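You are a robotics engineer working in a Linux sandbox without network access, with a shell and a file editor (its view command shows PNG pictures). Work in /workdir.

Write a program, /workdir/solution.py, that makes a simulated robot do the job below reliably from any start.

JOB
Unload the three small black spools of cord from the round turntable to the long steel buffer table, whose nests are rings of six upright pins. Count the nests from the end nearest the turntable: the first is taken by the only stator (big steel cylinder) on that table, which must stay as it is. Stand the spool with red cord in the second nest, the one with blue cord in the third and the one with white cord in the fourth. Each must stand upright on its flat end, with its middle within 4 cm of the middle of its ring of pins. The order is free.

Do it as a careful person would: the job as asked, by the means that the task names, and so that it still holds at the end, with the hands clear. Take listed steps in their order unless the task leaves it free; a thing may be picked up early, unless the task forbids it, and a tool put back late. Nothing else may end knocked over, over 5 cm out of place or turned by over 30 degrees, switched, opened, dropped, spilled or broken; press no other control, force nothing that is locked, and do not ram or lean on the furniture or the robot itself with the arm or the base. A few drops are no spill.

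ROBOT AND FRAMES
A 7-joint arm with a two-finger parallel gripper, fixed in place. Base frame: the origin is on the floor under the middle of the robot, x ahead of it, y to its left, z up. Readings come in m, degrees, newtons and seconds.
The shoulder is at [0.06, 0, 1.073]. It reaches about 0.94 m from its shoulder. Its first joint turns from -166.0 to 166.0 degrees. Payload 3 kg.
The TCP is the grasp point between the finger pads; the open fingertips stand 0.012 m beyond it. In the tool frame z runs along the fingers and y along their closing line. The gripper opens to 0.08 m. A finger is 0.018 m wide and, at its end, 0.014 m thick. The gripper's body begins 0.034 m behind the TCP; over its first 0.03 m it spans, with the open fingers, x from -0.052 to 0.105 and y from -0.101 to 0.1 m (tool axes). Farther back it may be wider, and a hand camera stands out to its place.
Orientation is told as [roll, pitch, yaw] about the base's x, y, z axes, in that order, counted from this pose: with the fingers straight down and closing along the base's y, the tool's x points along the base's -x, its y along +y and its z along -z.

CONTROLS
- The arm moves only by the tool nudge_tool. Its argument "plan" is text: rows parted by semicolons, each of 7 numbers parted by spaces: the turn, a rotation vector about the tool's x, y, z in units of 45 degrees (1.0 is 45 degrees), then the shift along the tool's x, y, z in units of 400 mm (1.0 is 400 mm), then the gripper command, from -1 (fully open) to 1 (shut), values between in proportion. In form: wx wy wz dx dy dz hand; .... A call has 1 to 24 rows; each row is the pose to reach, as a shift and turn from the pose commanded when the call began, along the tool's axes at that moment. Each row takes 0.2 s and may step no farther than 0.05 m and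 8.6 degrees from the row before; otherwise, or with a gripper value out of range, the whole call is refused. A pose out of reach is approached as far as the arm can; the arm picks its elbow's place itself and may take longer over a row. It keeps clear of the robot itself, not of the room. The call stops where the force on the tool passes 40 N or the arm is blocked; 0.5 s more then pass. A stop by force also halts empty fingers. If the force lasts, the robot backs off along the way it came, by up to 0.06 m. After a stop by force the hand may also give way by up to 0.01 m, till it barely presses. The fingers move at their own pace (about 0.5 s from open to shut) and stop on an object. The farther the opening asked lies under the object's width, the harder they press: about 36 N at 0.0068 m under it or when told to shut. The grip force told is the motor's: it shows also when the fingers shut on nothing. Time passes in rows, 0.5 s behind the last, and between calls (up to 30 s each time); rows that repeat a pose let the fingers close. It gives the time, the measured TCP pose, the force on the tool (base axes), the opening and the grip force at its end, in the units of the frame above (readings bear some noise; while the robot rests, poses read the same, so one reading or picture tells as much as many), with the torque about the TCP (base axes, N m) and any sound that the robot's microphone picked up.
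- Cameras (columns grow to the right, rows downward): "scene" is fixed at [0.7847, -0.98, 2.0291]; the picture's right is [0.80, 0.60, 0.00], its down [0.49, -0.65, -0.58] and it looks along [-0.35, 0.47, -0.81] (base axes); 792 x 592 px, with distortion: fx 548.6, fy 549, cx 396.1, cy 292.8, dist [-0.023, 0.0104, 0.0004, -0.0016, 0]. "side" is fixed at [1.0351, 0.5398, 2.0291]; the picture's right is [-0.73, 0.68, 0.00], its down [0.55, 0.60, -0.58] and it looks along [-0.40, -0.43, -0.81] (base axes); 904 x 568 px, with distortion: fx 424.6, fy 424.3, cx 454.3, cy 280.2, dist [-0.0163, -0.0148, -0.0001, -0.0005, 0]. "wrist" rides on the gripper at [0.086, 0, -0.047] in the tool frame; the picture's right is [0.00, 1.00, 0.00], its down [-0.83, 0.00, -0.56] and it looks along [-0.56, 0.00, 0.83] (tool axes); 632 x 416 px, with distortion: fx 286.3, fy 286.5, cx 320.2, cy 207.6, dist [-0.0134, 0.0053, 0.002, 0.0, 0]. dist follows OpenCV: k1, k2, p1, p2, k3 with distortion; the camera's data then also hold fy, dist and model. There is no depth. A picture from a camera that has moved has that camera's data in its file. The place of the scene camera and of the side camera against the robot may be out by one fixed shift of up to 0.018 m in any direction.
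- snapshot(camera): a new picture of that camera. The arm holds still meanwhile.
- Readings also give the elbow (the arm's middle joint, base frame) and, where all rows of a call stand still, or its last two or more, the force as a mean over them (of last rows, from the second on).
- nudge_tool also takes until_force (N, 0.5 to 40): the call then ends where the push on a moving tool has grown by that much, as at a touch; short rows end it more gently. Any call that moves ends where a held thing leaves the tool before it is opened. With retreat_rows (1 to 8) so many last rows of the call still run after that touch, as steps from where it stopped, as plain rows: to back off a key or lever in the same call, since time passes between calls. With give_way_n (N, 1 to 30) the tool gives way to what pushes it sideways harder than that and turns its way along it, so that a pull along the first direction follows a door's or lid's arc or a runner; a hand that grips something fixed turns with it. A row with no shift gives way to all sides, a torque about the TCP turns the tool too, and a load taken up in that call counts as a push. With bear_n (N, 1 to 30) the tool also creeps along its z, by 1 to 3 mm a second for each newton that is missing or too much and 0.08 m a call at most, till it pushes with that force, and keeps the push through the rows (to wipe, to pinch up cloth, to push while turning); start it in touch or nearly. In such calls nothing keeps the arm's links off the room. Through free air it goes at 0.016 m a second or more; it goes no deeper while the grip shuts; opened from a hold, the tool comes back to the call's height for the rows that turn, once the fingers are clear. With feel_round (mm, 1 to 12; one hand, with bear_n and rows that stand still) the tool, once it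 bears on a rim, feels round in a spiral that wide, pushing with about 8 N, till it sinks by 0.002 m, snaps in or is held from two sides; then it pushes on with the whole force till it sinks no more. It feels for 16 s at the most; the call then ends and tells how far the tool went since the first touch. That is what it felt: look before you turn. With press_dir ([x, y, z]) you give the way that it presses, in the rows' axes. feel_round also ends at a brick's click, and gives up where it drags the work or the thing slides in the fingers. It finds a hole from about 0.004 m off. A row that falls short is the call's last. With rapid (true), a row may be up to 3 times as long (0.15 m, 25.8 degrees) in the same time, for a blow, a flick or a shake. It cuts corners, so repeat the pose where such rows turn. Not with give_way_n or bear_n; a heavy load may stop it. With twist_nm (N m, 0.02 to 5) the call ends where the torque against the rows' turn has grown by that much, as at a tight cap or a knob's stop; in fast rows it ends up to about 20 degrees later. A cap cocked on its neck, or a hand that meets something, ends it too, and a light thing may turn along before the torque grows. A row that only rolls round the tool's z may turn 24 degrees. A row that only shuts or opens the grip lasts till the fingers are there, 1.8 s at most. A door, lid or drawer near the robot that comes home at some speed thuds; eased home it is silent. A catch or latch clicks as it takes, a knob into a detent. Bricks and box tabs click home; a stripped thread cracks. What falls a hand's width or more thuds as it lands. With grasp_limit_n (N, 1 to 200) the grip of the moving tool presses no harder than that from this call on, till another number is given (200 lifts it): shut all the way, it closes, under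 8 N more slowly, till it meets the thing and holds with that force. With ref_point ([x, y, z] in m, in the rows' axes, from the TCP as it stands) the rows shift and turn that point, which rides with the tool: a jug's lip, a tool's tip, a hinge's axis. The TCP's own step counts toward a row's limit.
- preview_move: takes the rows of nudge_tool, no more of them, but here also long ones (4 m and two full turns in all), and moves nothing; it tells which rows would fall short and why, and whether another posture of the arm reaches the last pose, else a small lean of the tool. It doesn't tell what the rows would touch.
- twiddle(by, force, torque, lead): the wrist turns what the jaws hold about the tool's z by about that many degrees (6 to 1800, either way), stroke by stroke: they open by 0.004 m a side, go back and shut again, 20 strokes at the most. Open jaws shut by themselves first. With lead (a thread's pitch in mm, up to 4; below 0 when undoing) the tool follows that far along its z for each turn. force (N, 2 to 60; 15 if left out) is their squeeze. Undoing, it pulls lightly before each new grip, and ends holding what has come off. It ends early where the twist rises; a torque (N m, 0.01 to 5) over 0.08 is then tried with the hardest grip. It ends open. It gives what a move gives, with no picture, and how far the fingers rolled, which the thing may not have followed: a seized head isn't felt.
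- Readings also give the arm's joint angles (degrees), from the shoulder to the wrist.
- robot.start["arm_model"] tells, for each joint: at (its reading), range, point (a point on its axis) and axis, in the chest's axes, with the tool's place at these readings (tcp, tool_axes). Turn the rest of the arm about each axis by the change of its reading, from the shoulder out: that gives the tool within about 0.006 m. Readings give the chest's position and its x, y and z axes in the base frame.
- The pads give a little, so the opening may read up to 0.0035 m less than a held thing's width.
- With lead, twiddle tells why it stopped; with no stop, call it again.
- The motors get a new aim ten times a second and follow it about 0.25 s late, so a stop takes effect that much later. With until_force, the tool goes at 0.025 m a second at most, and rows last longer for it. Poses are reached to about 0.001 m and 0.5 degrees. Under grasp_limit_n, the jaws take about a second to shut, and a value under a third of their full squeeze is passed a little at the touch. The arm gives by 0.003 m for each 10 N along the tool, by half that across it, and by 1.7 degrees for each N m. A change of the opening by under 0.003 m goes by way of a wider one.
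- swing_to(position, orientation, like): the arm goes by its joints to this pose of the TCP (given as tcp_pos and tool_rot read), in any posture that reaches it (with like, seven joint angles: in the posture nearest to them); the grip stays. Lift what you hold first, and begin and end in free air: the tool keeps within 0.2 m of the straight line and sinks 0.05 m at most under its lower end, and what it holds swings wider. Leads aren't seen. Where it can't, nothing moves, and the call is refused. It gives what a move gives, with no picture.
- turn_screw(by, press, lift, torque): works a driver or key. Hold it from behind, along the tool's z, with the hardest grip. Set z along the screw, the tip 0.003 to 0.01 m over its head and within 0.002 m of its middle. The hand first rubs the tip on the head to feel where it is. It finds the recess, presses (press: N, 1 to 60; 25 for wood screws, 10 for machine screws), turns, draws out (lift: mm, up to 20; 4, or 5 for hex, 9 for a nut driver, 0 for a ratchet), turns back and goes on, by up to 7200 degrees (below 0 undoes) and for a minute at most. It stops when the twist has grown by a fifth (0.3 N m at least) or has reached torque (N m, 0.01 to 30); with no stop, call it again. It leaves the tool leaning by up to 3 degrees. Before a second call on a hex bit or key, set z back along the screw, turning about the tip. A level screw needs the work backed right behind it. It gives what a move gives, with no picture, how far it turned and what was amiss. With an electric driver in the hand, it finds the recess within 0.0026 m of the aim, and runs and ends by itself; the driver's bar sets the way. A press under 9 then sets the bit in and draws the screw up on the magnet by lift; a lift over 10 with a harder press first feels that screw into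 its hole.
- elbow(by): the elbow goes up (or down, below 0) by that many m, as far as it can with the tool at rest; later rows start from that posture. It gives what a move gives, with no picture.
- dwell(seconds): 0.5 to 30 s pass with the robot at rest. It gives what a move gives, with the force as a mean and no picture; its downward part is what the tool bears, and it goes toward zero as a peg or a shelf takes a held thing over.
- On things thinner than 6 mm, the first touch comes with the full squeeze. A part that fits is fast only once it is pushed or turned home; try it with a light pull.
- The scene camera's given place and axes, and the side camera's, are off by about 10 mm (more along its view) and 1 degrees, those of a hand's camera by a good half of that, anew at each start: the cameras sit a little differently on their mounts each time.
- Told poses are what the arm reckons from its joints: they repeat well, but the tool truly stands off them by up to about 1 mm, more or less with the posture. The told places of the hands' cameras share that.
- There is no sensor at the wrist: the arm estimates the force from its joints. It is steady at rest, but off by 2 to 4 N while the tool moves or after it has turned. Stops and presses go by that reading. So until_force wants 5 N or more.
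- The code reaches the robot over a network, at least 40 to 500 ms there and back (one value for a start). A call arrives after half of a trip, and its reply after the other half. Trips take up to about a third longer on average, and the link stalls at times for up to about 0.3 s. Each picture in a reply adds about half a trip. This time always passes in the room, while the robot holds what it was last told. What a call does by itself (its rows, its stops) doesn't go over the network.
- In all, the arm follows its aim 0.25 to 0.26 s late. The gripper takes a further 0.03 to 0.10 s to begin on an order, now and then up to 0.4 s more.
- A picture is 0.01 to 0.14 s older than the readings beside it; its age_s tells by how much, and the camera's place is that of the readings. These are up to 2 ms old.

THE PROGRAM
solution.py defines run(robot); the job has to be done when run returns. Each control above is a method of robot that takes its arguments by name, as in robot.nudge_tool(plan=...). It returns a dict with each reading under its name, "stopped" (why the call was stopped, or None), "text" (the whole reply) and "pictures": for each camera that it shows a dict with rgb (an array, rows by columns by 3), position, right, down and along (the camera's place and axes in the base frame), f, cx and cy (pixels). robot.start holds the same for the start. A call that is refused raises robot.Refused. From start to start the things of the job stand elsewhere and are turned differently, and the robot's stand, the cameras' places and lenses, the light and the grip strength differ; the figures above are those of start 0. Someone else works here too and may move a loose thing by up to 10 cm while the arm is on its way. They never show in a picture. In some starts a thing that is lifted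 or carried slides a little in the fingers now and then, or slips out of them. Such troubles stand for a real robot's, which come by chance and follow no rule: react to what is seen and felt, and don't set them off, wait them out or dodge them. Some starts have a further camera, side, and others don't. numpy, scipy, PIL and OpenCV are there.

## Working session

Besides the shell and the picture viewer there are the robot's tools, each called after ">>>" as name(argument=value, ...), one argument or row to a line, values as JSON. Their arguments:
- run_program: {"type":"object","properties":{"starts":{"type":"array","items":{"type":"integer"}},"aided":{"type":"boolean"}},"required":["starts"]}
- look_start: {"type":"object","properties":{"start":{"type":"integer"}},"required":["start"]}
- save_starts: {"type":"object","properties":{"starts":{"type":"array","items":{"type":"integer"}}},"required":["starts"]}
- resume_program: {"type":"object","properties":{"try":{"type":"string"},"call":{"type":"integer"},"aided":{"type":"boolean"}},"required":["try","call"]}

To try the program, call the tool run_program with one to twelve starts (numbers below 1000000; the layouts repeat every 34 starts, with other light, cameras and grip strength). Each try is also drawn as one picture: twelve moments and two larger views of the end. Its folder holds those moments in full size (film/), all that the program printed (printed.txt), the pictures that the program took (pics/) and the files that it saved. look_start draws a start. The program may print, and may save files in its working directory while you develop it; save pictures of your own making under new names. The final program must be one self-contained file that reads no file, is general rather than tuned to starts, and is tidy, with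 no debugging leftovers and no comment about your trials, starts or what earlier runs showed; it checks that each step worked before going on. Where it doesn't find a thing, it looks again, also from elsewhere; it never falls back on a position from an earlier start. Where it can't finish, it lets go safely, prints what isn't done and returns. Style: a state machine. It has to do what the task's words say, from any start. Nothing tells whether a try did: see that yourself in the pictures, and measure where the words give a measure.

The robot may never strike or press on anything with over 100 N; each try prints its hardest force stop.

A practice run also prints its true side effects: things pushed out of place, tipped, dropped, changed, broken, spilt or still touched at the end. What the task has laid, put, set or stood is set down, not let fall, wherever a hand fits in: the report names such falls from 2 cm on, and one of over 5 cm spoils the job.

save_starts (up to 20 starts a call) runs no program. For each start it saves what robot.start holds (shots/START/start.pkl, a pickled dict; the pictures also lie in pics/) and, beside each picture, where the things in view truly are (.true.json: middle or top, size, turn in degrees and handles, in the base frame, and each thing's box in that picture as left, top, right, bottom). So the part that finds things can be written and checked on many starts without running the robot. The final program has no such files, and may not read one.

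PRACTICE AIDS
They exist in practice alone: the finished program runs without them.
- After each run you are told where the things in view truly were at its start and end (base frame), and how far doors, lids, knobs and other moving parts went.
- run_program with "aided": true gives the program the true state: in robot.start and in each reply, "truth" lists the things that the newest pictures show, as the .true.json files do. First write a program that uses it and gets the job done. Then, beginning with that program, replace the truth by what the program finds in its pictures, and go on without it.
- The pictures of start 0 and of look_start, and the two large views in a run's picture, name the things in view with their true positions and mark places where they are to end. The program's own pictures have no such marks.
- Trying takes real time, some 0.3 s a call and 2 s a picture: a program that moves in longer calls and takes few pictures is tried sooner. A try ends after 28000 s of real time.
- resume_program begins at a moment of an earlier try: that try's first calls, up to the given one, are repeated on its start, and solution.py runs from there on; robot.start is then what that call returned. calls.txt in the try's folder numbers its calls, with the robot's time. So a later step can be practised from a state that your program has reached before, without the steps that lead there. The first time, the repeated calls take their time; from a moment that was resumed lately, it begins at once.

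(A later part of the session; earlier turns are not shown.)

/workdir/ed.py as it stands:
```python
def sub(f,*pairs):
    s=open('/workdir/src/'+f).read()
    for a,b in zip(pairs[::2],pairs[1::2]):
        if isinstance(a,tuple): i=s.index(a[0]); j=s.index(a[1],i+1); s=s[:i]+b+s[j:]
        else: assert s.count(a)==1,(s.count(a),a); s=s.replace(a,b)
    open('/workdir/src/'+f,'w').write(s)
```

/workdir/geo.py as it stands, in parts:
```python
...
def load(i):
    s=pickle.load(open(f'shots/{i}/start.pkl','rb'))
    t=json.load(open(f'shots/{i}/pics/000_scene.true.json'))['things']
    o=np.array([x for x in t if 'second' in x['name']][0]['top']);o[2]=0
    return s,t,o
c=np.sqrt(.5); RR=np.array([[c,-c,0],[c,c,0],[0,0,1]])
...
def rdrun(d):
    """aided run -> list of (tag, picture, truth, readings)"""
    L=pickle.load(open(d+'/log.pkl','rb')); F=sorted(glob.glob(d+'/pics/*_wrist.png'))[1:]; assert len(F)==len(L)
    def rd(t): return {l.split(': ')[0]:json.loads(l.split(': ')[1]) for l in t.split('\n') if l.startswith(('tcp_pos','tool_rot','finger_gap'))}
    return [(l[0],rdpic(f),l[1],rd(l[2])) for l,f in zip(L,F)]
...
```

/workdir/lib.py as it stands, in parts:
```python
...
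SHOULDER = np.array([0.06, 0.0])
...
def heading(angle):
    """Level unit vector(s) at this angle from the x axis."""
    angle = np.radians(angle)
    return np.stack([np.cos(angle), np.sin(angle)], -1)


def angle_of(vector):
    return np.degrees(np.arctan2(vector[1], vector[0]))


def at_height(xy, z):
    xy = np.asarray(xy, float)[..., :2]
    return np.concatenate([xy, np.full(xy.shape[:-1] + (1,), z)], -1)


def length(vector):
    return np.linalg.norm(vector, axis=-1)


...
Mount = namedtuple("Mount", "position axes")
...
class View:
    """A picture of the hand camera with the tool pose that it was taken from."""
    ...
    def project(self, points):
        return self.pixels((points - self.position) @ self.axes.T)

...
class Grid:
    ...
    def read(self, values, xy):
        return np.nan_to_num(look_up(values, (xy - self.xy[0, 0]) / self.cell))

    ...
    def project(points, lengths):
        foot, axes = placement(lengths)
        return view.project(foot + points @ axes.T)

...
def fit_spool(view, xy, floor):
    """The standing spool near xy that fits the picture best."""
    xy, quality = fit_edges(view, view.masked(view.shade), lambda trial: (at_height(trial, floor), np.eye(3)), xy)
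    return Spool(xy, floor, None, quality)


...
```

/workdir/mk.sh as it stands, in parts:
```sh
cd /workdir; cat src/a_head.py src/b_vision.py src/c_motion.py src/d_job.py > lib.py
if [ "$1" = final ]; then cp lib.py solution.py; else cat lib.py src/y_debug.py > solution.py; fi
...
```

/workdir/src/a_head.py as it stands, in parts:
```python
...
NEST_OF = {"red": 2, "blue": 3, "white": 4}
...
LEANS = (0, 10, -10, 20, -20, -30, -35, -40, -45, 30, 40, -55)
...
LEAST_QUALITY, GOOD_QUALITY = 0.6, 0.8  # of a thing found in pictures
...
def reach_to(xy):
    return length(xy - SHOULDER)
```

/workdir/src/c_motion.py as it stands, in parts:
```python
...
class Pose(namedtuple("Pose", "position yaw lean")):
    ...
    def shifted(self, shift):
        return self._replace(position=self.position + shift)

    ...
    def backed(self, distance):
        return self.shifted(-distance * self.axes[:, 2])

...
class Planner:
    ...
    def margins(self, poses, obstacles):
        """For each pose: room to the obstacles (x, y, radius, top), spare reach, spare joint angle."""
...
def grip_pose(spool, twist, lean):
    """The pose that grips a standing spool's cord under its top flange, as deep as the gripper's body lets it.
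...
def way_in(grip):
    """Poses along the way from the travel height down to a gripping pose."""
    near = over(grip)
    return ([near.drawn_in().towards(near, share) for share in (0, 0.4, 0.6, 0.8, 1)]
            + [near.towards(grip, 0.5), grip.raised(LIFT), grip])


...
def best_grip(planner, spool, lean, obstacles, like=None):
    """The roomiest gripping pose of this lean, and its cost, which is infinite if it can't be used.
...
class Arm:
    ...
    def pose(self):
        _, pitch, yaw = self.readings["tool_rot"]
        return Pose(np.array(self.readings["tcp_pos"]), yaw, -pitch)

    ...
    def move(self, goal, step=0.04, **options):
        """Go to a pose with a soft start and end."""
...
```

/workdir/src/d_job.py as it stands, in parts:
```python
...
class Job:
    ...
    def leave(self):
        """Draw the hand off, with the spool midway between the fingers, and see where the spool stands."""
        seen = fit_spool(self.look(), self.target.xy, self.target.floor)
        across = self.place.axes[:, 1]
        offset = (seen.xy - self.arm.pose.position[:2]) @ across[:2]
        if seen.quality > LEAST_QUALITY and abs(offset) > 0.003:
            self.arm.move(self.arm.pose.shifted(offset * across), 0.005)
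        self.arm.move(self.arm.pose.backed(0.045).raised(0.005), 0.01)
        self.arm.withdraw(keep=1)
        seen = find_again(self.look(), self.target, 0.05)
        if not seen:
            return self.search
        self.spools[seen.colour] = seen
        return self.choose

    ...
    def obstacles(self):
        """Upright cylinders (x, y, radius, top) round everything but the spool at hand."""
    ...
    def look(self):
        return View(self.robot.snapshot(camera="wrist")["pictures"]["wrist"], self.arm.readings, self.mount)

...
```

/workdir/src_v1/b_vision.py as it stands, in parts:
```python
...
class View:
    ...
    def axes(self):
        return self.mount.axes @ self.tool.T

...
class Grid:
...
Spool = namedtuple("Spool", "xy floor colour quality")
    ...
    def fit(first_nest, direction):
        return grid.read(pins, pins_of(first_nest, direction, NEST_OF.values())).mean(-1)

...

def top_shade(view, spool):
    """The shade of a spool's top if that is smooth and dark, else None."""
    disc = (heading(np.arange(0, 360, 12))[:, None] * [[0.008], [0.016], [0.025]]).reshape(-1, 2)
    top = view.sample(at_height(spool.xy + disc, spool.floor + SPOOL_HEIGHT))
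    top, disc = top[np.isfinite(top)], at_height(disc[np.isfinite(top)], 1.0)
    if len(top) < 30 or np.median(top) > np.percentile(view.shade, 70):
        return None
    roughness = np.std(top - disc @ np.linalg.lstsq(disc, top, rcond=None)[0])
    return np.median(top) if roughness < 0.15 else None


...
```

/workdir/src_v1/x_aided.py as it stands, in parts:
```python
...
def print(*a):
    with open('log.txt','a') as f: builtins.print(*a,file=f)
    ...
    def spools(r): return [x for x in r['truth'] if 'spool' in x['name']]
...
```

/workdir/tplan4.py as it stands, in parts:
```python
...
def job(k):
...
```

>>> run_program(
  starts=[68,80,97,69,1028,1024,92,87,81,93],
  aided=true,
)

```text
start 68: the program ran to its end; ended at 298 s after 144 calls; force stops 0; side effects: none; picture: runs/017_start68/film.png
truly, at the start (base frame, m): lacing cord spool middle [0.682, 0.352, 0.839], turned 71.0 degrees; buffer table second nest top [0.666, -0.44, 1.0], turned 45.0 degrees; lacing cord spool middle [0.545, 0.468, 0.839], turned 67.0 degrees; buffer table third nest top [0.45, -0.656, 1.0], turned 45.0 degrees; lacing cord spool middle [0.728, 0.588, 0.839], turned 52.0 degrees; buffer table fourth nest top [0.235, -0.871, 1.0], turned 45.0 degrees; stator middle [0.841, -0.296, 1.152], turned 138.0 degrees
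truly, at the end (base frame, m): lacing cord spool middle [0.659, -0.437, 1.039], turned 35.0 degrees; buffer table second nest top [0.666, -0.44, 1.0], turned 45.0 degrees; lacing cord spool middle [0.444, -0.652, 1.039], turned -86.0 degrees; buffer table third nest top [0.45, -0.656, 1.0], turned 45.0 degrees; lacing cord spool middle [0.228, -0.866, 1.039], turned -73.0 degrees; buffer table fourth nest top [0.235, -0.871, 1.0], turned 45.0 degrees; stator middle [0.841, -0.296, 1.152], turned 138.0 degrees
truly, parts that move: rotary table turns from 0 (shut) to 360 (open) degrees: 0 at the start, 0 to 0 on the way, -0 at the end
The white spool is not where it was seen; looking again.
Done: all three spools stand in their nests.

start 80: the program ran to its end; ended at 227 s after 107 calls; force stops 0; side effects: none; picture: runs/017_start80/film.png
truly, at the start (base frame, m): lacing cord spool middle [0.431, 0.559, 0.839], turned 45.0 degrees; buffer table second nest top [0.454, -0.298, 1.0], turned 45.0 degrees; lacing cord spool middle [0.242, 0.667, 0.839], turned -36.0 degrees; buffer table third nest top [0.238, -0.514, 1.0], turned 45.0 degrees; lacing cord spool middle [0.468, 0.718, 0.839], turned 47.0 degrees; buffer table fourth nest top [0.022, -0.73, 1.0], turned 45.0 degrees; stator middle [0.725, -0.183, 1.152], turned -132.0 degrees
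truly, at the end (base frame, m): lacing cord spool middle [0.452, -0.295, 1.039], turned -48.0 degrees; buffer table second nest top [0.454, -0.298, 1.0], turned 45.0 degrees; lacing cord spool middle [0.237, -0.512, 1.039], turned 162.0 degrees; buffer table third nest top [0.238, -0.514, 1.0], turned 45.0 degrees; lacing cord spool middle [0.021, -0.727, 1.039], turned -136.0 degrees; buffer table fourth nest top [0.022, -0.73, 1.0], turned 45.0 degrees; stator middle [0.725, -0.183, 1.152], turned -132.0 degrees
truly, parts that move: rotary table turns from 0 (shut) to 360 (open) degrees: 0 at the start, 0 to 0 on the way, -0 at the end
Done: all three spools stand in their nests.

start 97: the program ran to its end; ended at 245 s after 107 calls; force stops 0; side effects: none; picture: runs/017_start97/film.png
truly, at the start (base frame, m): lacing cord spool middle [0.418, 0.596, 0.839], turned 74.0 degrees; buffer table second nest top [0.454, -0.298, 1.0], turned 45.0 degrees; lacing cord spool middle [0.208, 0.588, 0.839], turned 178.0 degrees; buffer table third nest top [0.238, -0.514, 1.0], turned 45.0 degrees; lacing cord spool middle [0.474, 0.718, 0.839], turned -113.0 degrees; buffer table fourth nest top [0.023, -0.73, 1.0], turned 45.0 degrees; stator middle [0.572, -0.009, 1.152], turned -156.0 degrees
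truly, at the end (base frame, m): lacing cord spool middle [0.451, -0.292, 1.039], turned -22.0 degrees; buffer table second nest top [0.454, -0.298, 1.0], turned 45.0 degrees; lacing cord spool middle [0.236, -0.509, 1.039], turned 16.0 degrees; buffer table third nest top [0.238, -0.514, 1.0], turned 45.0 degrees; lacing cord spool middle [0.021, -0.725, 1.039], turned 65.0 degrees; buffer table fourth nest top [0.023, -0.73, 1.0], turned 45.0 degrees; stator middle [0.572, -0.009, 1.152], turned -156.0 degrees
truly, parts that move: rotary table turns from 0 (shut) to 360 (open) degrees: -0 at the start, -0 to -0 on the way, 0 at the end
Done: all three spools stand in their nests.

start 69: the program ran to its end; ended at 267 s after 138 calls; force stops 0; side effects: none; picture: runs/017_start69/film.png
truly, at the start (base frame, m): lacing cord spool middle [0.379, 0.484, 0.839], turned 161.0 degrees; buffer table second nest top [0.454, -0.369, 1.0], turned 45.0 degrees; lacing cord spool middle [0.223, 0.499, 0.839], turned -153.0 degrees; buffer table third nest top [0.238, -0.585, 1.0], turned 45.0 degrees; lacing cord spool middle [0.477, 0.664, 0.839], turned -179.0 degrees; buffer table fourth nest top [0.023, -0.8, 1.0], turned 45.0 degrees; stator middle [0.669, -0.153, 1.152], turned 33.0 degrees
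truly, at the end (base frame, m): lacing cord spool middle [0.452, -0.363, 1.039], turned 76.0 degrees; buffer table second nest top [0.454, -0.369, 1.0], turned 45.0 degrees; lacing cord spool middle [0.239, -0.578, 1.039], turned 70.0 degrees; lacing cord spool middle [0.015, -0.81, 1.039], turned 78.0 degrees; buffer table fourth nest top [0.023, -0.8, 1.0], turned 45.0 degrees; stator middle [0.669, -0.153, 1.152], turned 33.0 degrees
truly, parts that move: rotary table turns from 0 (shut) to 360 (open) degrees: 0 at the start, 0 to 0 on the way, -0 at the end
The blue spool is not where it was seen; looking again.
Done: all three spools stand in their nests.

start 1028: the program ran to its end; ended at 328 s after 175 calls; force stops 0; side effects: none; picture: runs/017_start1028/film.png
truly, at the start (base frame, m): lacing cord spool middle [0.429, 0.686, 0.839], turned 135.0 degrees; buffer table second nest top [0.454, -0.228, 1.0], turned 45.0 degrees; lacing cord spool middle [0.151, 0.793, 0.839], turned -78.0 degrees; buffer table third nest top [0.238, -0.443, 1.0], turned 45.0 degrees; lacing cord spool middle [0.478, 0.803, 0.839], turned 162.0 degrees; buffer table fourth nest top [0.022, -0.659, 1.0], turned 45.0 degrees; stator middle [0.632, -0.078, 1.152], turned -101.0 degrees
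truly, at the end (base frame, m): lacing cord spool middle [0.458, -0.223, 1.039], turned 28.0 degrees; buffer table second nest top [0.454, -0.228, 1.0], turned 45.0 degrees; lacing cord spool middle [0.241, -0.439, 1.039], turned 121.0 degrees; buffer table third nest top [0.238, -0.443, 1.0], turned 45.0 degrees; lacing cord spool middle [0.025, -0.655, 1.039], turned -64.0 degrees; buffer table fourth nest top [0.022, -0.659, 1.0], turned 45.0 degrees; stator middle [0.632, -0.078, 1.152], turned -101.0 degrees
truly, parts that move: rotary table turns from 0 (shut) to 360 (open) degrees: 0 at the start, 0 to 0 on the way, -0 at the end
The blue spool is not where it was seen; looking again.
Done: all three spools stand in their nests.

start 1024: the program ran to its end; ended at 269 s after 128 calls; force stops 0; side effects: none; picture: runs/017_start1024/film.png
truly, at the start (base frame, m): lacing cord spool middle [0.502, 0.488, 0.839], turned 45.0 degrees; buffer table second nest top [0.525, -0.369, 1.0], turned 45.0 degrees; lacing cord spool middle [0.401, 0.549, 0.839], turned -160.0 degrees; buffer table third nest top [0.309, -0.585, 1.0], turned 45.0 degrees; lacing cord spool middle [0.617, 0.667, 0.839], turned -136.0 degrees; buffer table fourth nest top [0.093, -0.8, 1.0], turned 45.0 degrees; stator middle [0.726, -0.065, 1.152], turned -118.0 degrees
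truly, at the end (base frame, m): lacing cord spool middle [0.521, -0.363, 1.039], turned -40.0 degrees; buffer table second nest top [0.525, -0.369, 1.0], turned 45.0 degrees; lacing cord spool middle [0.308, -0.58, 1.039], turned 120.0 degrees; buffer table third nest top [0.309, -0.585, 1.0], turned 45.0 degrees; lacing cord spool middle [0.094, -0.797, 1.039], turned 68.0 degrees; buffer table fourth nest top [0.093, -0.8, 1.0], turned 45.0 degrees; stator middle [0.726, -0.065, 1.152], turned -118.0 degrees
truly, parts that move: rotary table turns from 0 (shut) to 360 (open) degrees: 0 at the start, 0 to 0 on the way, -0 at the end
Done: all three spools stand in their nests.

start 92: the program ran to its end; ended at 292 s after 160 calls; force stops 0; side effects: none; picture: runs/017_start92/film.png
truly, at the start (base frame, m): lacing cord spool middle [0.474, 0.519, 0.839], turned -83.0 degrees; buffer table second nest top [0.525, -0.369, 1.0], turned 45.0 degrees; lacing cord spool middle [0.27, 0.511, 0.839], turned 82.0 degrees; buffer table third nest top [0.309, -0.585, 1.0], turned 45.0 degrees; lacing cord spool middle [0.494, 0.663, 0.839], turned 9.0 degrees; buffer table fourth nest top [0.093, -0.8, 1.0], turned 45.0 degrees; stator middle [0.666, -0.181, 1.152], turned -81.0 degrees
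truly, at the end (base frame, m): lacing cord spool middle [0.52, -0.364, 1.039], turned -54.0 degrees; buffer table second nest top [0.525, -0.369, 1.0], turned 45.0 degrees; lacing cord spool middle [0.302, -0.581, 1.039], turned -42.0 degrees; buffer table third nest top [0.309, -0.585, 1.0], turned 45.0 degrees; lacing cord spool middle [0.088, -0.804, 1.039], turned -149.0 degrees; buffer table fourth nest top [0.093, -0.8, 1.0], turned 45.0 degrees; stator middle [0.666, -0.181, 1.152], turned -81.0 degrees
truly, parts that move: rotary table turns from 0 (shut) to 360 (open) degrees: -0 at the start, -0 to -0 on the way, 0 at the end
The blue spool is not where it was seen; looking again.
Done: all three spools stand in their nests.

start 87: the program ran to its end; ended at 257 s after 128 calls; force stops 0; side effects: none; picture: runs/017_start87/film.png
truly, at the start (base frame, m): lacing cord spool middle [0.564, 0.401, 0.839], turned -132.0 degrees; buffer table second nest top [0.525, -0.369, 1.0], turned 45.0 degrees; lacing cord spool middle [0.316, 0.522, 0.839], turned -142.0 degrees; buffer table third nest top [0.309, -0.585, 1.0], turned 45.0 degrees; lacing cord spool middle [0.544, 0.699, 0.839], turned 34.0 degrees; buffer table fourth nest top [0.093, -0.8, 1.0], turned 45.0 degrees; stator middle [0.698, -0.233, 1.152], turned -41.0 degrees
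truly, at the end (base frame, m): lacing cord spool middle [0.52, -0.364, 1.039], turned -134.0 degrees; buffer table second nest top [0.525, -0.369, 1.0], turned 45.0 degrees; lacing cord spool middle [0.305, -0.579, 1.039], turned 73.0 degrees; buffer table third nest top [0.309, -0.585, 1.0], turned 45.0 degrees; lacing cord spool middle [0.09, -0.796, 1.039], turned -129.0 degrees; buffer table fourth nest top [0.093, -0.8, 1.0], turned 45.0 degrees; stator middle [0.698, -0.233, 1.152], turned -41.0 degrees
truly, parts that move: rotary table turns from 0 (shut) to 360 (open) degrees: 0 at the start, 0 to 0 on the way, -0 at the end
Done: all three spools stand in their nests.

start 81: the program ran to its end; ended at 269 s after 133 calls; force stops 0; side effects: none; picture: runs/017_start81/film.png
truly, at the start (base frame, m): lacing cord spool middle [0.477, 0.505, 0.839], turned 51.0 degrees; buffer table second nest top [0.454, -0.298, 1.0], turned 45.0 degrees; lacing cord spool middle [0.192, 0.612, 0.839], turned 82.0 degrees; buffer table third nest top [0.238, -0.514, 1.0], turned 45.0 degrees; lacing cord spool middle [0.45, 0.779, 0.839], turned 135.0 degrees; buffer table fourth nest top [0.022, -0.73, 1.0], turned 45.0 degrees; stator middle [0.631, -0.155, 1.152], turned 36.0 degrees
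truly, at the end (base frame, m): lacing cord spool middle [0.45, -0.287, 1.039], turned 60.0 degrees; buffer table second nest top [0.454, -0.298, 1.0], turned 45.0 degrees; lacing cord spool middle [0.241, -0.509, 1.039], turned -79.0 degrees; buffer table third nest top [0.238, -0.514, 1.0], turned 45.0 degrees; lacing cord spool middle [0.013, -0.725, 1.039], turned -123.0 degrees; buffer table fourth nest top [0.022, -0.73, 1.0], turned 45.0 degrees; stator middle [0.631, -0.155, 1.152], turned 36.0 degrees
truly, parts that move: rotary table turns from 0 (shut) to 360 (open) degrees: 0 at the start, 0 to 0 on the way, 0 at the end
Done: all three spools stand in their nests.

start 93: the program ran to its end; ended at 177 s after 89 calls; force stops 0; side effects: none; picture: runs/017_start93/film.png
truly, at the start (base frame, m): lacing cord spool middle [0.48, 0.638, 0.839], turned 138.0 degrees; buffer table second nest top [0.489, -0.263, 1.0], turned 45.0 degrees; lacing cord spool middle [0.236, 0.74, 0.839], turned 143.0 degrees; buffer table third nest top [0.274, -0.479, 1.0], turned 45.0 degrees; lacing cord spool middle [0.51, 0.74, 0.839], turned -34.0 degrees; buffer table fourth nest top [0.058, -0.694, 1.0], turned 45.0 degrees; stator middle [0.622, 0.007, 1.152], turned 177.0 degrees
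truly, at the end (base frame, m): lacing cord spool middle [0.489, -0.26, 1.039], turned 35.0 degrees; buffer table second nest top [0.489, -0.263, 1.0], turned 45.0 degrees; lacing cord spool middle [0.273, -0.475, 1.039], turned -14.0 degrees; buffer table third nest top [0.274, -0.479, 1.0], turned 45.0 degrees; lacing cord spool middle [0.575, 0.757, 0.839], turned -38.0 degrees; buffer table fourth nest top [0.058, -0.694, 1.0], turned 45.0 degrees; stator middle [0.622, 0.007, 1.152], turned 177.0 degrees
truly, parts that move: rotary table turns from 0 (shut) to 360 (open) degrees: 0 at the start, 0 to 0 on the way, 0 at the end
The white spool is not where it was seen; looking again.
No further spool is in sight and in reach.
Not done: the white spool was not seen standing in nest 4.
```

```bash
cd /workdir && python ana.py 'runs/017*' | sed 's/SLIDE/S/g'
```

```text
017_start68 b L-10 r41/30 r L10 r24/10 w L-35 r16/22 a:q0.4 w L20 r24/43 a:q0.6 w L-35 r49/22
017_start69 b L0 r41/27 a:q0.41 b L0 r40/27 S15,t0@z1.00 r L0 r41/28 S15,t0@z1.00 w L-10 r23/31 S14,t10@z0.89 tilt10
017_start80 r L0 r29/28 S14,t0@z1.00 b L0 r41/27 S14,t0@z1.42 w L-10 r22/36
017_start81 b L0 r41/27 S13,t1@z1.42 r L10 r16/17 S12,t5@z0.99 tilt-5 w L-30 r17/47 w L-10 r41/35 S14,t7@z1.19 tilt10
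017_start87 b L0 r41/28 r L10 r14/16 tilt-7 w L20 r26/43 tilt-5 w L-10 r41/29
017_start92 b L0 r41/28 a:q0.49 b L0 r41/28 S13,t0@z1.42 r L10 r38/16 w L-10 r24/29 S13,t8@z0.89 tilt10
017_start93 b L0 r41/28 r L10 r22/24 w L-35 r30/49 a:q0.26 GIVE_UP
017_start97 b L0 r41/27 r L0 r33/28 w L-10 r20/35
017_start1024 b L0 r41/28 r L0 r32/29 w L-45 r9/49 w L-10 r41/29
017_start1028 r L0 r26/21 S13,t0@z1.09 b L-10 r28/29 a:q0.52 b L0 r41/28 w L-45 r27/49 ref w L-10 r41/36 S12,t8@z0.99 tilt8 w L0 r28/26
```

```bash
cd /workdir && grep -A4 Turntable runs/017_start93/log.txt | cut -c1-250 | head -3; grep found runs/017_start93/log.txt | tail -4; awk '/tilt 7.|tilt 8./{f=1} f{print; n++} n>24{exit}' runs/017_start1028/log.txt | cut -c1-112; python -c "
import geo,cv2,numpy as np
R=geo.rdrun('runs/017_start93')
k=[i for i,r in enumerate(R) if r[0]=='approach'][-1]; print(k)
ims=[R[i][1]['rgb'][...,::-1] for i in (k,k+1)]
cv2.imwrite('v/a.png',np.hstack(ims))
"
```

```text
Turntable(middle=array([0.606, 0.888]), stators=array([[0.8146, 1.0966],
       [0.3211, 0.9644],
       [0.6824, 0.6031]]), quality=np.float64(1.0561822272922368)) Table(first_nest=array([ 0.7049, -0.0435]), direction=np.float64(45.049593319016594), stator=array([0.616, 0.004]), quality=np.float32(1.58626)) Mount(position=array([ 0.0802,  0.0012
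   found [(None, [0.5095, 0.7375], 0.26)]
   found [('white', [0.5742, 0.7544], 0.84)]
   found [('red', [0.4878, -0.2599], 1.0), ('red', [0.4878, -0.2599], 1.0)]
   found [('blue', [0.2715, -0.4733], 0.99), ('blue', [0.2715, -0.4733], 0.99)]
   tilt 8.336159886233164
== set_down
   135 nudge 261.6 [0.0264, -0.6548, 1.0716] [-0.1, 9.8, 17.1] F [0.1, 0.7, -0.4] gap 0.0574 34.1 [-86.4, 17.1, 
        T [([0.02, -0.657, 1.043], 8)]
   136 nudge 263.0 [0.0264, -0.6548, 1.0716] [-0.1, 9.8, 17.1] F [-0.4, 0.0, 1.2] gap 0.0574 33.5 [-86.3, 17.1, 
        T [([0.02, -0.657, 1.043], 8)]
== release
   137 nudge 265.1 [0.0272, -0.6551, 1.0713] [0.2, 9.8, 17.1] F [-0.7, 0.3, 0.8] gap 0.0647 2.9 [-86.2, 17.3, -4
        T [([0.019, -0.662, 1.041], 4)]
   138 nudge 266.6 [0.0277, -0.6547, 1.0677] [-0.2, 10.2, 17.0] F [0.0, -1.1, 0.6] gap 0.0638 0.0 [-86.1, 17.2, 
        T [([0.019, -0.661, 1.04], 1)]
   139 nudge 268.0 [0.0277, -0.6548, 1.0675] [-0.1, 10.2, 17.1] F [1.0, -0.8, 0.2] gap 0.0671 0.2 [-86.1, 17.2, 
        T [([0.02, -0.662, 1.04], 1)]
   140 nudge 273.4 [0.028, -0.6543, 1.0535] [-0.1, 10.2, 17.0] F [-0.2, -0.6, -0.8] gap 0.0669 0.1 [-86.0, 17.7,
        T [([0.02, -0.661, 1.039], 0)]
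   141 nudge 274.9 [0.028, -0.6543, 1.0535] [-0.1, 10.2, 17.0] F [-0.3, -0.4, -0.5] gap 0.0799 0.0 [-86.0, 17.7,
        T [([0.02, -0.661, 1.039], 0)]
== leave
   142 snapshot # 37
   143 nudge 276.3 [0.0263, -0.6475, 1.0534] [-0.2, 10.2, 17.1] F [-0.3, 0.1, -0.9] gap 0.0799 0.1 [-86.0, 16.5,
        T [([0.02, -0.661, 1.039], 0)]
   144 nudge 278.2 [0.034, -0.6463, 1.1037] [0.1, 9.8, 17.1] F [0.3, 0.1, -0.7] gap 0.0801 0.4 [-85.1, 14.6, -5.
        T [([0.025, -0.668, 1.048], 19)]
   145 nudge 280.2 [0.0719, -0.6407, 1.1927] [0.2, 9.8, 17.1] F [-1.7, 0.1, -1.1] gap 0.0799 0.1 [-82.0, 13.4, -
        T []
21
```

View /workdir/v/a.png

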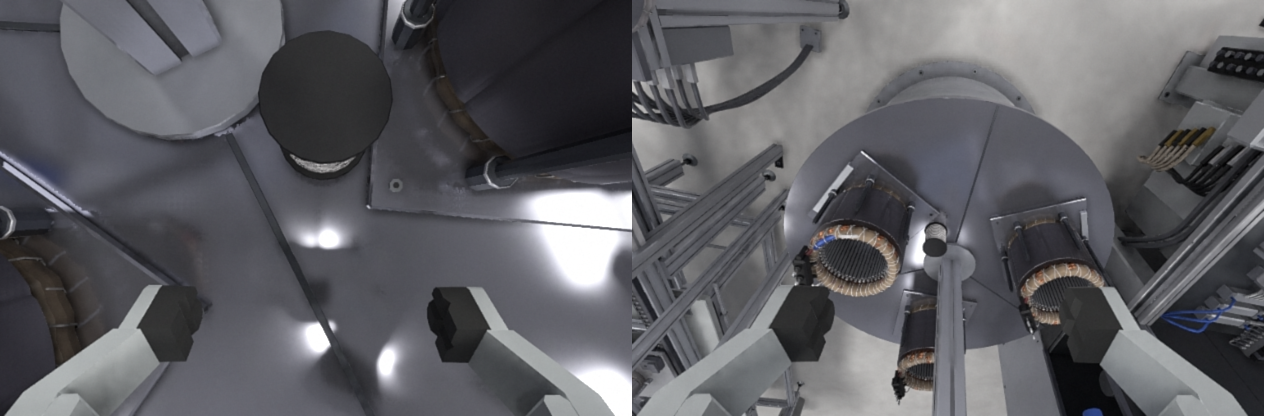

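```bash
cd /workdir && cat > tleave.py <<'E'
import sys,glob,pickle,numpy as np,geo
from lib import *
rows=[]
for d in sorted(sum([glob.glob(g) for g in sys.argv[1:]],[])):
    try: R=geo.rdrun(d); M=Mount(*pickle.load(open(d+'/mount.pkl','rb')))
    except Exception as e: continue
    for k,(tag,p,t,r) in enumerate(R):
        if tag=='leave' and R[k-1][0]!='leave' and t:
            v=View(p,r,M); S=[x for x in t if 'spool' in x['name']]
            s=min(S,key=lambda x:length(np.array(x['centre'])-r['tcp_pos'])); c=np.array(s['centre'])
            if length(c-r['tcp_pos'])>.05: continue
            floor=.8 if c[2]<.95 else 1.; across=v.tool[:2,1]; seed=v.tcp[:2]+.011*v.tool[:2,2]
            a=fit_spool(v,seed,floor)
            F=sorted([fit_spool(v,seed+dx*across+dy*np.array([-across[1],across[0]]),floor) for dx in(-.005,0,.005) for dy in (-.008,0,.008)],key=lambda f:-f.quality); b=F[0]
            f=lambda xy:round(float((xy-v.tcp[:2])@across*1e3),1)
            rows.append((d[5:],k,r['tool_rot'][1],s['tilt'],'true',f(c[:2]),'one',f(a.xy),round(float(a.quality),2),'multi',f(b.xy),round(float(b.quality),2),round(float(length(b.xy-c[:2])*1e3),1)))
print(len(rows), 'multi err',np.percentile([abs(r[10]-r[5]) for r in rows],[50,90,100]),'q',np.percentile([r[11] for r in rows],[0,5,10,50]))
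for r in rows:
    if abs(r[7]-r[5])>2.5 or abs(r[10]-r[5])>2 or abs(r[5])>3 or r[11]<.8: print(*r)
E
python tleave.py 'runs/017*' 'runs/016*' 'runs/011*' 'runs/008*'; python -c "
import geo,cv2,numpy as np
R=geo.rdrun('runs/017_start1028')
cv2.imwrite('v/a.png',np.hstack([R[i][1]['rgb'][...,::-1] for i in (37,38)]))"
```

```text
99 multi err [0.3  0.82 7.4 ] q [0.71  0.799 0.828 1.   ]
008_start18 18 -19.7 0 true -2.8 one -2.6 0.57 multi -0.3 0.81 8.9
008_start19 18 9.7 0 true -9.7 one 3.0 0.51 multi -10.0 1.0 0.5
008_start21 12 -10.2 0 true -0.7 one -0.2 0.77 multi -0.3 0.77 3.6
008_start22 24 29.8 0 true -3.8 one -2.7 0.84 multi -2.7 0.84 2.1
008_start26 12 0.1 0 true 0.2 one -0.1 0.7 multi -7.2 0.71 7.4
008_start26 18 0.1 0 true -0.5 one -0.0 0.79 multi -0.0 0.79 2.2
011_start20 24 -39.9 0 true -5.0 one -3.4 0.84 multi -3.2 0.88 4.3
011_start25 24 -39.9 0 true -3.6 one -4.2 0.72 multi -4.8 0.77 3.8
016_start1028 27 10.1 0 true -4.2 one -4.0 1.0 multi -4.0 1.0 0.2
016_start74 12 20.1 0 true -3.4 one -2.9 1.0 multi -2.9 1.0 0.7
016_start74 24 30.5 0 true 2.7 one -3.1 0.21 multi 2.9 0.96 0.3
016_start84 18 9.9 0 true -10.9 one -11.0 1.0 multi -11.0 1.0 0.6
016_start84 24 30.0 0 true -5.0 one -4.7 1.0 multi -4.6 1.0 0.4
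017_start1028 37 10.2 0 true -4.1 one -4.9 1.0 multi -4.9 1.0 0.8
017_start69 30 0.0 0 true -0.3 one -0.3 0.74 multi -6.2 0.77 13.3
017_start69 36 9.4 0 true 0.6 one -2.6 0.69 multi 0.5 1.0 0.2
017_start81 12 0.1 0 true 4.6 one 4.2 0.88 multi 4.2 0.88 0.7
017_start92 43 9.9 0 true -4.0 one -4.3 1.0 multi -4.3 1.0 0.3
```

View /workdir/v/a.png

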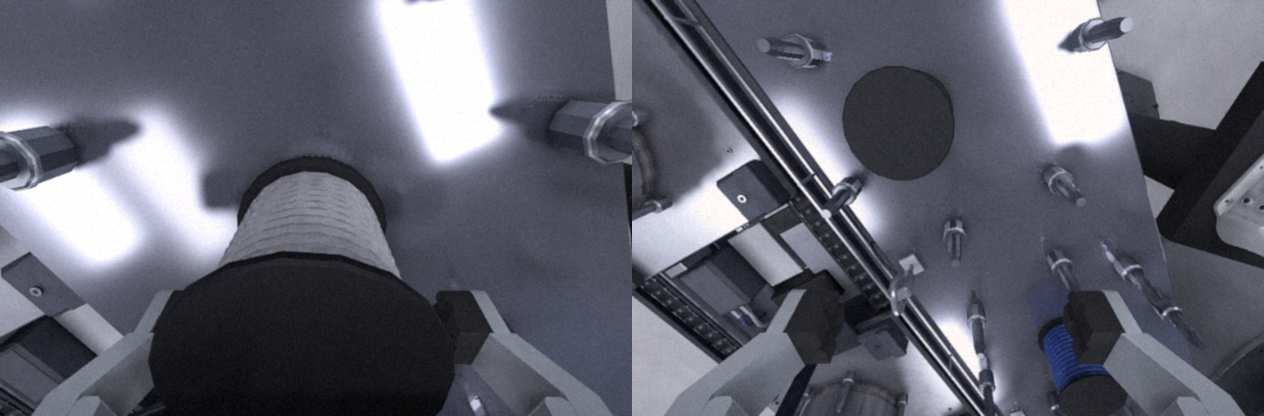

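```bash
cd /workdir && python - <<'E'
from ed import sub
sub('b_vision.py','def top_shade(view, spool):','''def offset_in_fingers(view, spool):
    """How far a standing spool is from midway between the open fingers; 0 if that doesn't show clearly."""
    across = view.tool[:2, 1]
    along = np.array([-across[1], across[0]])
    fits = [fit_spool(view, spool.xy + a * across + b * along, spool.floor)
            for a, b in product((-0.01, -0.005, 0, 0.005, 0.01), (-0.008, 0, 0.008))]
    best = max(fits, key=lambda fit: fit.quality - 15 * abs((fit.xy - view.tcp[:2]) @ across))
    return (best.xy - view.tcp[:2]) @ across if best.quality > GOOD_QUALITY else 0.0


def top_shade(view, spool):''')
sub('d_job.py',("        seen = fit_spool(self.look()","        self.arm.move(self.arm.pose.backed(0.045)"),'''        for _ in range(2):
            offset = offset_in_fingers(self.look(), self.target)
            if abs(offset) < 0.003:
                break
            self.arm.move(self.arm.pose.shifted(offset * self.place.axes[:, 1]), 0.005)
''')
E
sh mk.sh; python - <<'E'
from tplan4 import *
J=job(25); J.spools={}; J.source=Spool(np.array([.575,.757]),.8,'white',1); ob=J.obstacles(); print(J.turntable.middle,reach_to(J.source.xy),length(J.turntable.stators-J.source.xy))
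for lean in (-35,-40,-45,-50,-55,-65,-75,40,50):
  best=[]
  for tw in (range(100,211,5) if lean<0 else range(-90,91,5)):
    m=[x.min() for x in J.planner.margins(way_in(grip_pose(J.source,tw,lean)),ob)]
    if m[1]>0 and m[2]>0: best.append((m[0],tw,m))
  if best:
    _,tw,m=max(best); W=way_in(grip_pose(J.source,tw,lean))
    print(lean,tw,np.round(m,3),[(o[2],(J.planner.margins(W,[o])[0][3:]*1e3).round().astype(int).tolist()) for o in ob if J.planner.margins(W,[o])[0].min()<.01])
E
```

```text
[0.6085 0.886 ] 0.9155730446010302 [0.4163 0.3226 0.1925]
-40 185 [-0.03   0.    13.422] [(0.13, [103, 14, -20, -30, -30]), (0.11, [13, -30, -30, -30, -30])]
-45 185 [-0.03   0.006  3.119] [(0.13, [99, 7, -27, -30, -30]), (0.11, [21, -29, -30, -30, -30])]
-50 150 [-0.018  0.    13.961] [(0.13, [121, 51, 12, -18, -18]), (0.11, [94, 66, 32, 2, 2])]
-55 150 [-0.016  0.001 18.757] [(0.13, [120, 54, 16, -16, -16]), (0.11, [98, 73, 36, 4, 4])]
-65 145 [-0.005  0.    16.68 ] [(0.13, [122, 69, 35, -5, -5])]
-75 145 [-0.003  0.001 15.949] [(0.13, [117, 74, 36, -3, -3])]
40 -10 [-0.03   0.    15.061] [(0.2, [230, 133, 68, 38, 3]), (0.13, [110, 21, -20, -30, -30]), (0.11, [47, 0, -17, -24, -24])]
50 -30 [-0.018  0.    13.948] [(0.514, [201, 111, 55, 35, 0]), (0.13, [121, 51, 12, -18, -18]), (0.11, [94, 66, 32, 2, 2])]
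```

```bash
cd /workdir && python - <<'E'
import glob,ast,numpy as np
from lib import *
for d in sorted(glob.glob('runs/01[2-7]*/log.txt')):
    L=open(d).read().split('\n'); P={}
    for l in L:
        if l.startswith('== grasp'): P.pop(col,0)
        if l.startswith('== approach'): col=l.split()[2]
        if l.startswith("   found [('"):
            for c,xy,q in ast.literal_eval(l[9:]):
                xy=np.array(xy)
                if c in P and .02<length(xy-P[c])<.2: print(d[5:-8].replace('start',''),c[0],'%.0f@%.0f'%(length(xy-P[c])*1e3,(angle_of(xy-P[c])-angle_of(P[c]-SHOULDER))%360),end='; ')
                P[c]=xy
E
python - <<'E'
import geo,pickle,cv2,numpy as np
from lib import *
d='runs/017_start93'; R=geo.rdrun(d); M=Mount(*pickle.load(open(d+'/mount.pkl','rb')))
tc=np.array([.6085,.886]); a=286
u,v=np.meshgrid(np.arange(-.12,.36,.0008),np.arange(.2,-.32,-.0008))
X=tc+u[...,None]*heading(a)+v[...,None]*heading(a+90)
ims=[]
for k in (20,22):
    V=View(R[k][1],R[k][3],M); uv=V.project(at_height(X,.814)).astype(np.float32)
    im=cv2.convertScaleAbs(cv2.remap(V.rgb[...,::-1].copy(),uv[...,0],uv[...,1],cv2.INTER_CUBIC),alpha=1.6)
    for x in np.arange(-.1,.36,.05):
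        for y in np.arange(-.3,.2,.05): cv2.drawMarker(im,(int((x+.12)/.0008),int((.2-y)/.0008)),(0,255,0) if abs(x)>.01 and abs(y)>.01 else (0,0,255),0,5)
    for r in(.103,.13): cv2.circle(im,(int(.415/.0008),250),int(r/.0008),(0,255,255),1)
    ims.append(im)
cv2.imwrite('v/a.png',np.hstack(ims))
E
```

```text
012_68 w 60@87; 012_71 r 54@356; 012_75 r 51@69; 012_79 r 88@50; 013_80 b 92@31; 013_81 r 63@87; 013_86 r 97@144; 013_87 r 67@182; 013_88 r 83@240; 013_90 b 89@292; 014_1024 r 79@152; 014_92 b 63@274; 014_94 b 55@230; 016_80 b 75@277; 016_93 r 64@139; 017_1028 b 83@244; 017_68 w 89@123; 017_69 b 64@242; 017_92 b 77@339; 017_93 w 66@315; 
```

View /workdir/v/a.png

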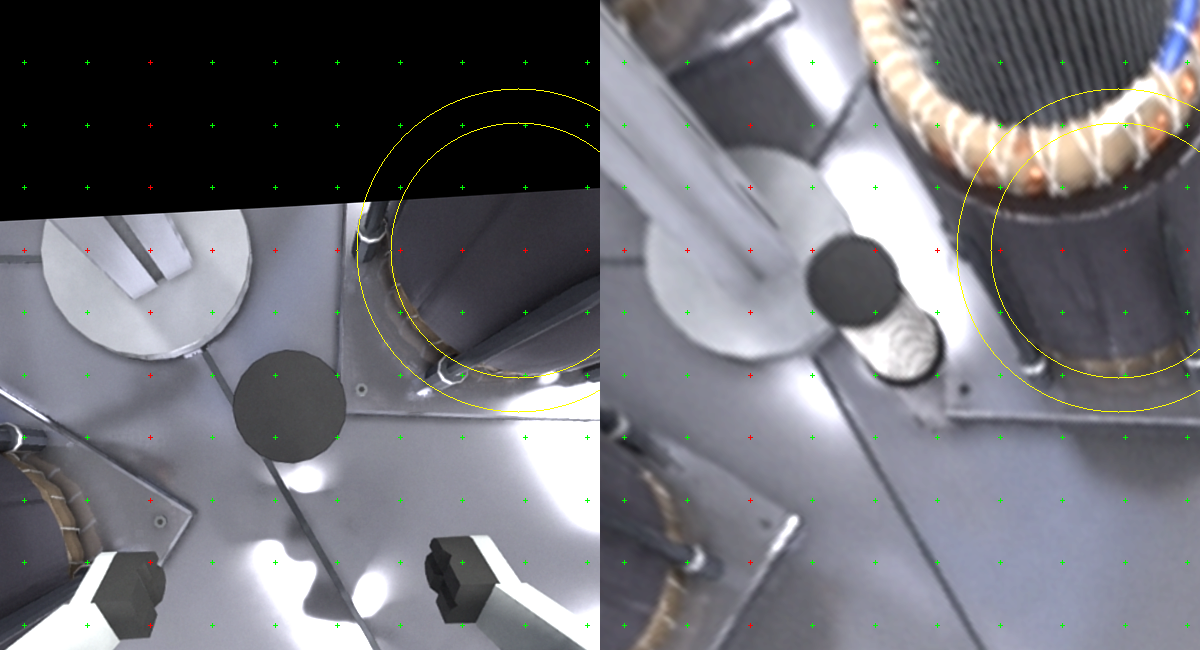

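```bash
cd /workdir && cat > tmove.py <<'E'
from tplan4 import *
import pickle
def free(J,c,xy):
    tc=J.turntable.middle
    if not .08+.038<length(xy-tc)<.514-.035: return False
    for s in J.turntable.stators:
        a=angle_of(s-tc); l=abs(heading([a,a+90])@(xy-s))
        if length(np.maximum(l-.135,0))<.038: return False
    return all(length(xy-p.xy)>.075 for k,p in J.spools.items() if k!=c)
def samples(k,n=6):
    rng=np.random.default_rng(k); J=job(k); out=[]
    for c in NEST_OF:
        m=0
        while m<n:
            xy=J.spools[c].xy+rng.uniform(.05,.1)*heading(rng.uniform(0,360))
            if free(J,c,xy): m+=1; out.append((k,c,xy))
    return out
def feas(a):
    k,c,xy=a; J=job(k); J.spools={}; J.source=Spool(xy,.8,c,1); ob=J.obstacles()
    for lean in LEANS:
        if np.isfinite(best_grip(J.planner,J.source,lean,ob)[1]): return lean
if __name__=='__main__':
    S=sum([samples(k) for k in range(34)],[])
    with Pool(2) as p: F=p.map(feas,S)
    for c in NEST_OF: print(c,Counter(f for s,f in zip(S,F) if s[1]==c))
    bad=[s for s,f in zip(S,F) if f is None]; pickle.dump((S,F),open('/tmp/moves.pkl','wb'))
    im=np.full((700,700,3),255,np.uint8); px=lambda d:(int(350-d[1]*650),int(350-d[0]*650))
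    J=job(1); cv2.circle(im,(350,350),334,0); cv2.circle(im,(350,350),52,0)
    for s in J.turntable.stators: cv2.circle(im,px(s-J.turntable.middle),67,0)
    for (k,c,xy),f in zip(S,F): cv2.circle(im,px(xy-job(k).turntable.middle),2,(0,0,255) if f is None else (0,160,0) if abs(f)<=10 else (255,0,0),-1)
    cv2.imwrite('v/a.png',im[250:])
E
OMP_NUM_THREADS=1 python tmove.py
```

```text
red Counter({0: 194, 10: 10})
blue Counter({0: 172, 10: 22, 20: 9, -35: 1})
white Counter({0: 70, 10: 60, 20: 22, None: 18, -30: 12, -35: 5, -40: 5, 40: 3, 30: 3, -55: 3, -20: 2, -45: 1})
```

View /workdir/v/a.png

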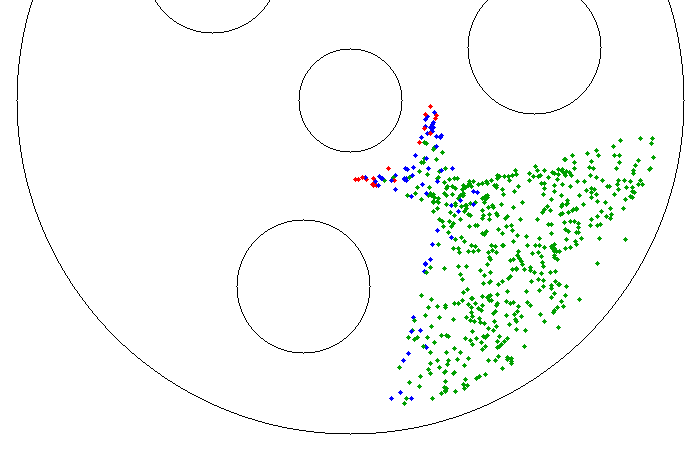

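```bash
cd /workdir && cat > tmove2.py <<'E'
from tmove import *
S,F=pickle.load(open('/tmp/moves.pkl','rb'))
bad=[s for s,f in zip(S,F) if f is None]+[(25,'white',np.array([.575,.757]))]
def f(a):
    k,c,xy=a; J=job(k); J.spools={}; J.source=Spool(xy,.8,c,1); ob=[o for o in J.obstacles() if o[2]!=.13]; tc=J.turntable.middle
    for s in J.turntable.stators: ob+=[(*(s+.112*heading(angle_of(s-tc)+b)),.012,.96) for b in range(0,360,60)]
    out='%d r%.3f %s'%(k,reach_to(xy),'R' if length(J.turntable.stators-xy).argmin()==2 else 'L')
    for lean in (20,30,40,45,-30,-40,-45,-55,-65):
        tw=np.arange(-90,91,5) if lean>0 else np.r_[np.arange(100,225,5),np.arange(-135,-95,5)]
        W=[way_in(grip_pose(J.source,t,lean)) for t in tw]
        r,re_,a=(m.reshape(len(W),-1).min(1) for m in J.planner.margins([p for w in W for p in w],ob))
        r=np.where((re_>0)&(a>2),r,-1)
        if r.max()>-.006: out+=' L%d:%d@%d'%(lean,r.max()*1e3,tw[r.argmax()])
    return out
with Pool(2) as p: print('\n'.join(p.map(f,bad)))
E
OMP_NUM_THREADS=1 python tmove2.py
```

```text
3 r0.934 L
3 r0.947 L
3 r0.909 R L45:-1@-30 L-45:-1@150 L-55:4@145 L-65:14@140
8 r0.960 L
8 r0.928 R
8 r0.964 L
8 r0.943 R
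10 r0.930 R
16 r0.918 L L45:9@15 L-45:0@185 L-55:-3@180 L-65:-2@180
20 r0.930 L
20 r0.905 L L40:18@20 L45:9@10 L-40:2@185 L-45:-1@180 L-55:2@180 L-65:3@180
22 r0.895 R L40:-3@-35 L45:5@-40 L-40:-3@145 L-45:5@140 L-55:18@135 L-65:19@135
23 r0.958 L
25 r0.921 R L-55:11@155 L-65:16@150
27 r0.957 L
28 r0.922 R L-55:5@155 L-65:10@150
28 r0.953 L
31 r0.858 L L30:2@20 L40:9@20 L45:9@20
25 r0.916 R L-55:0@150 L-65:6@145
```

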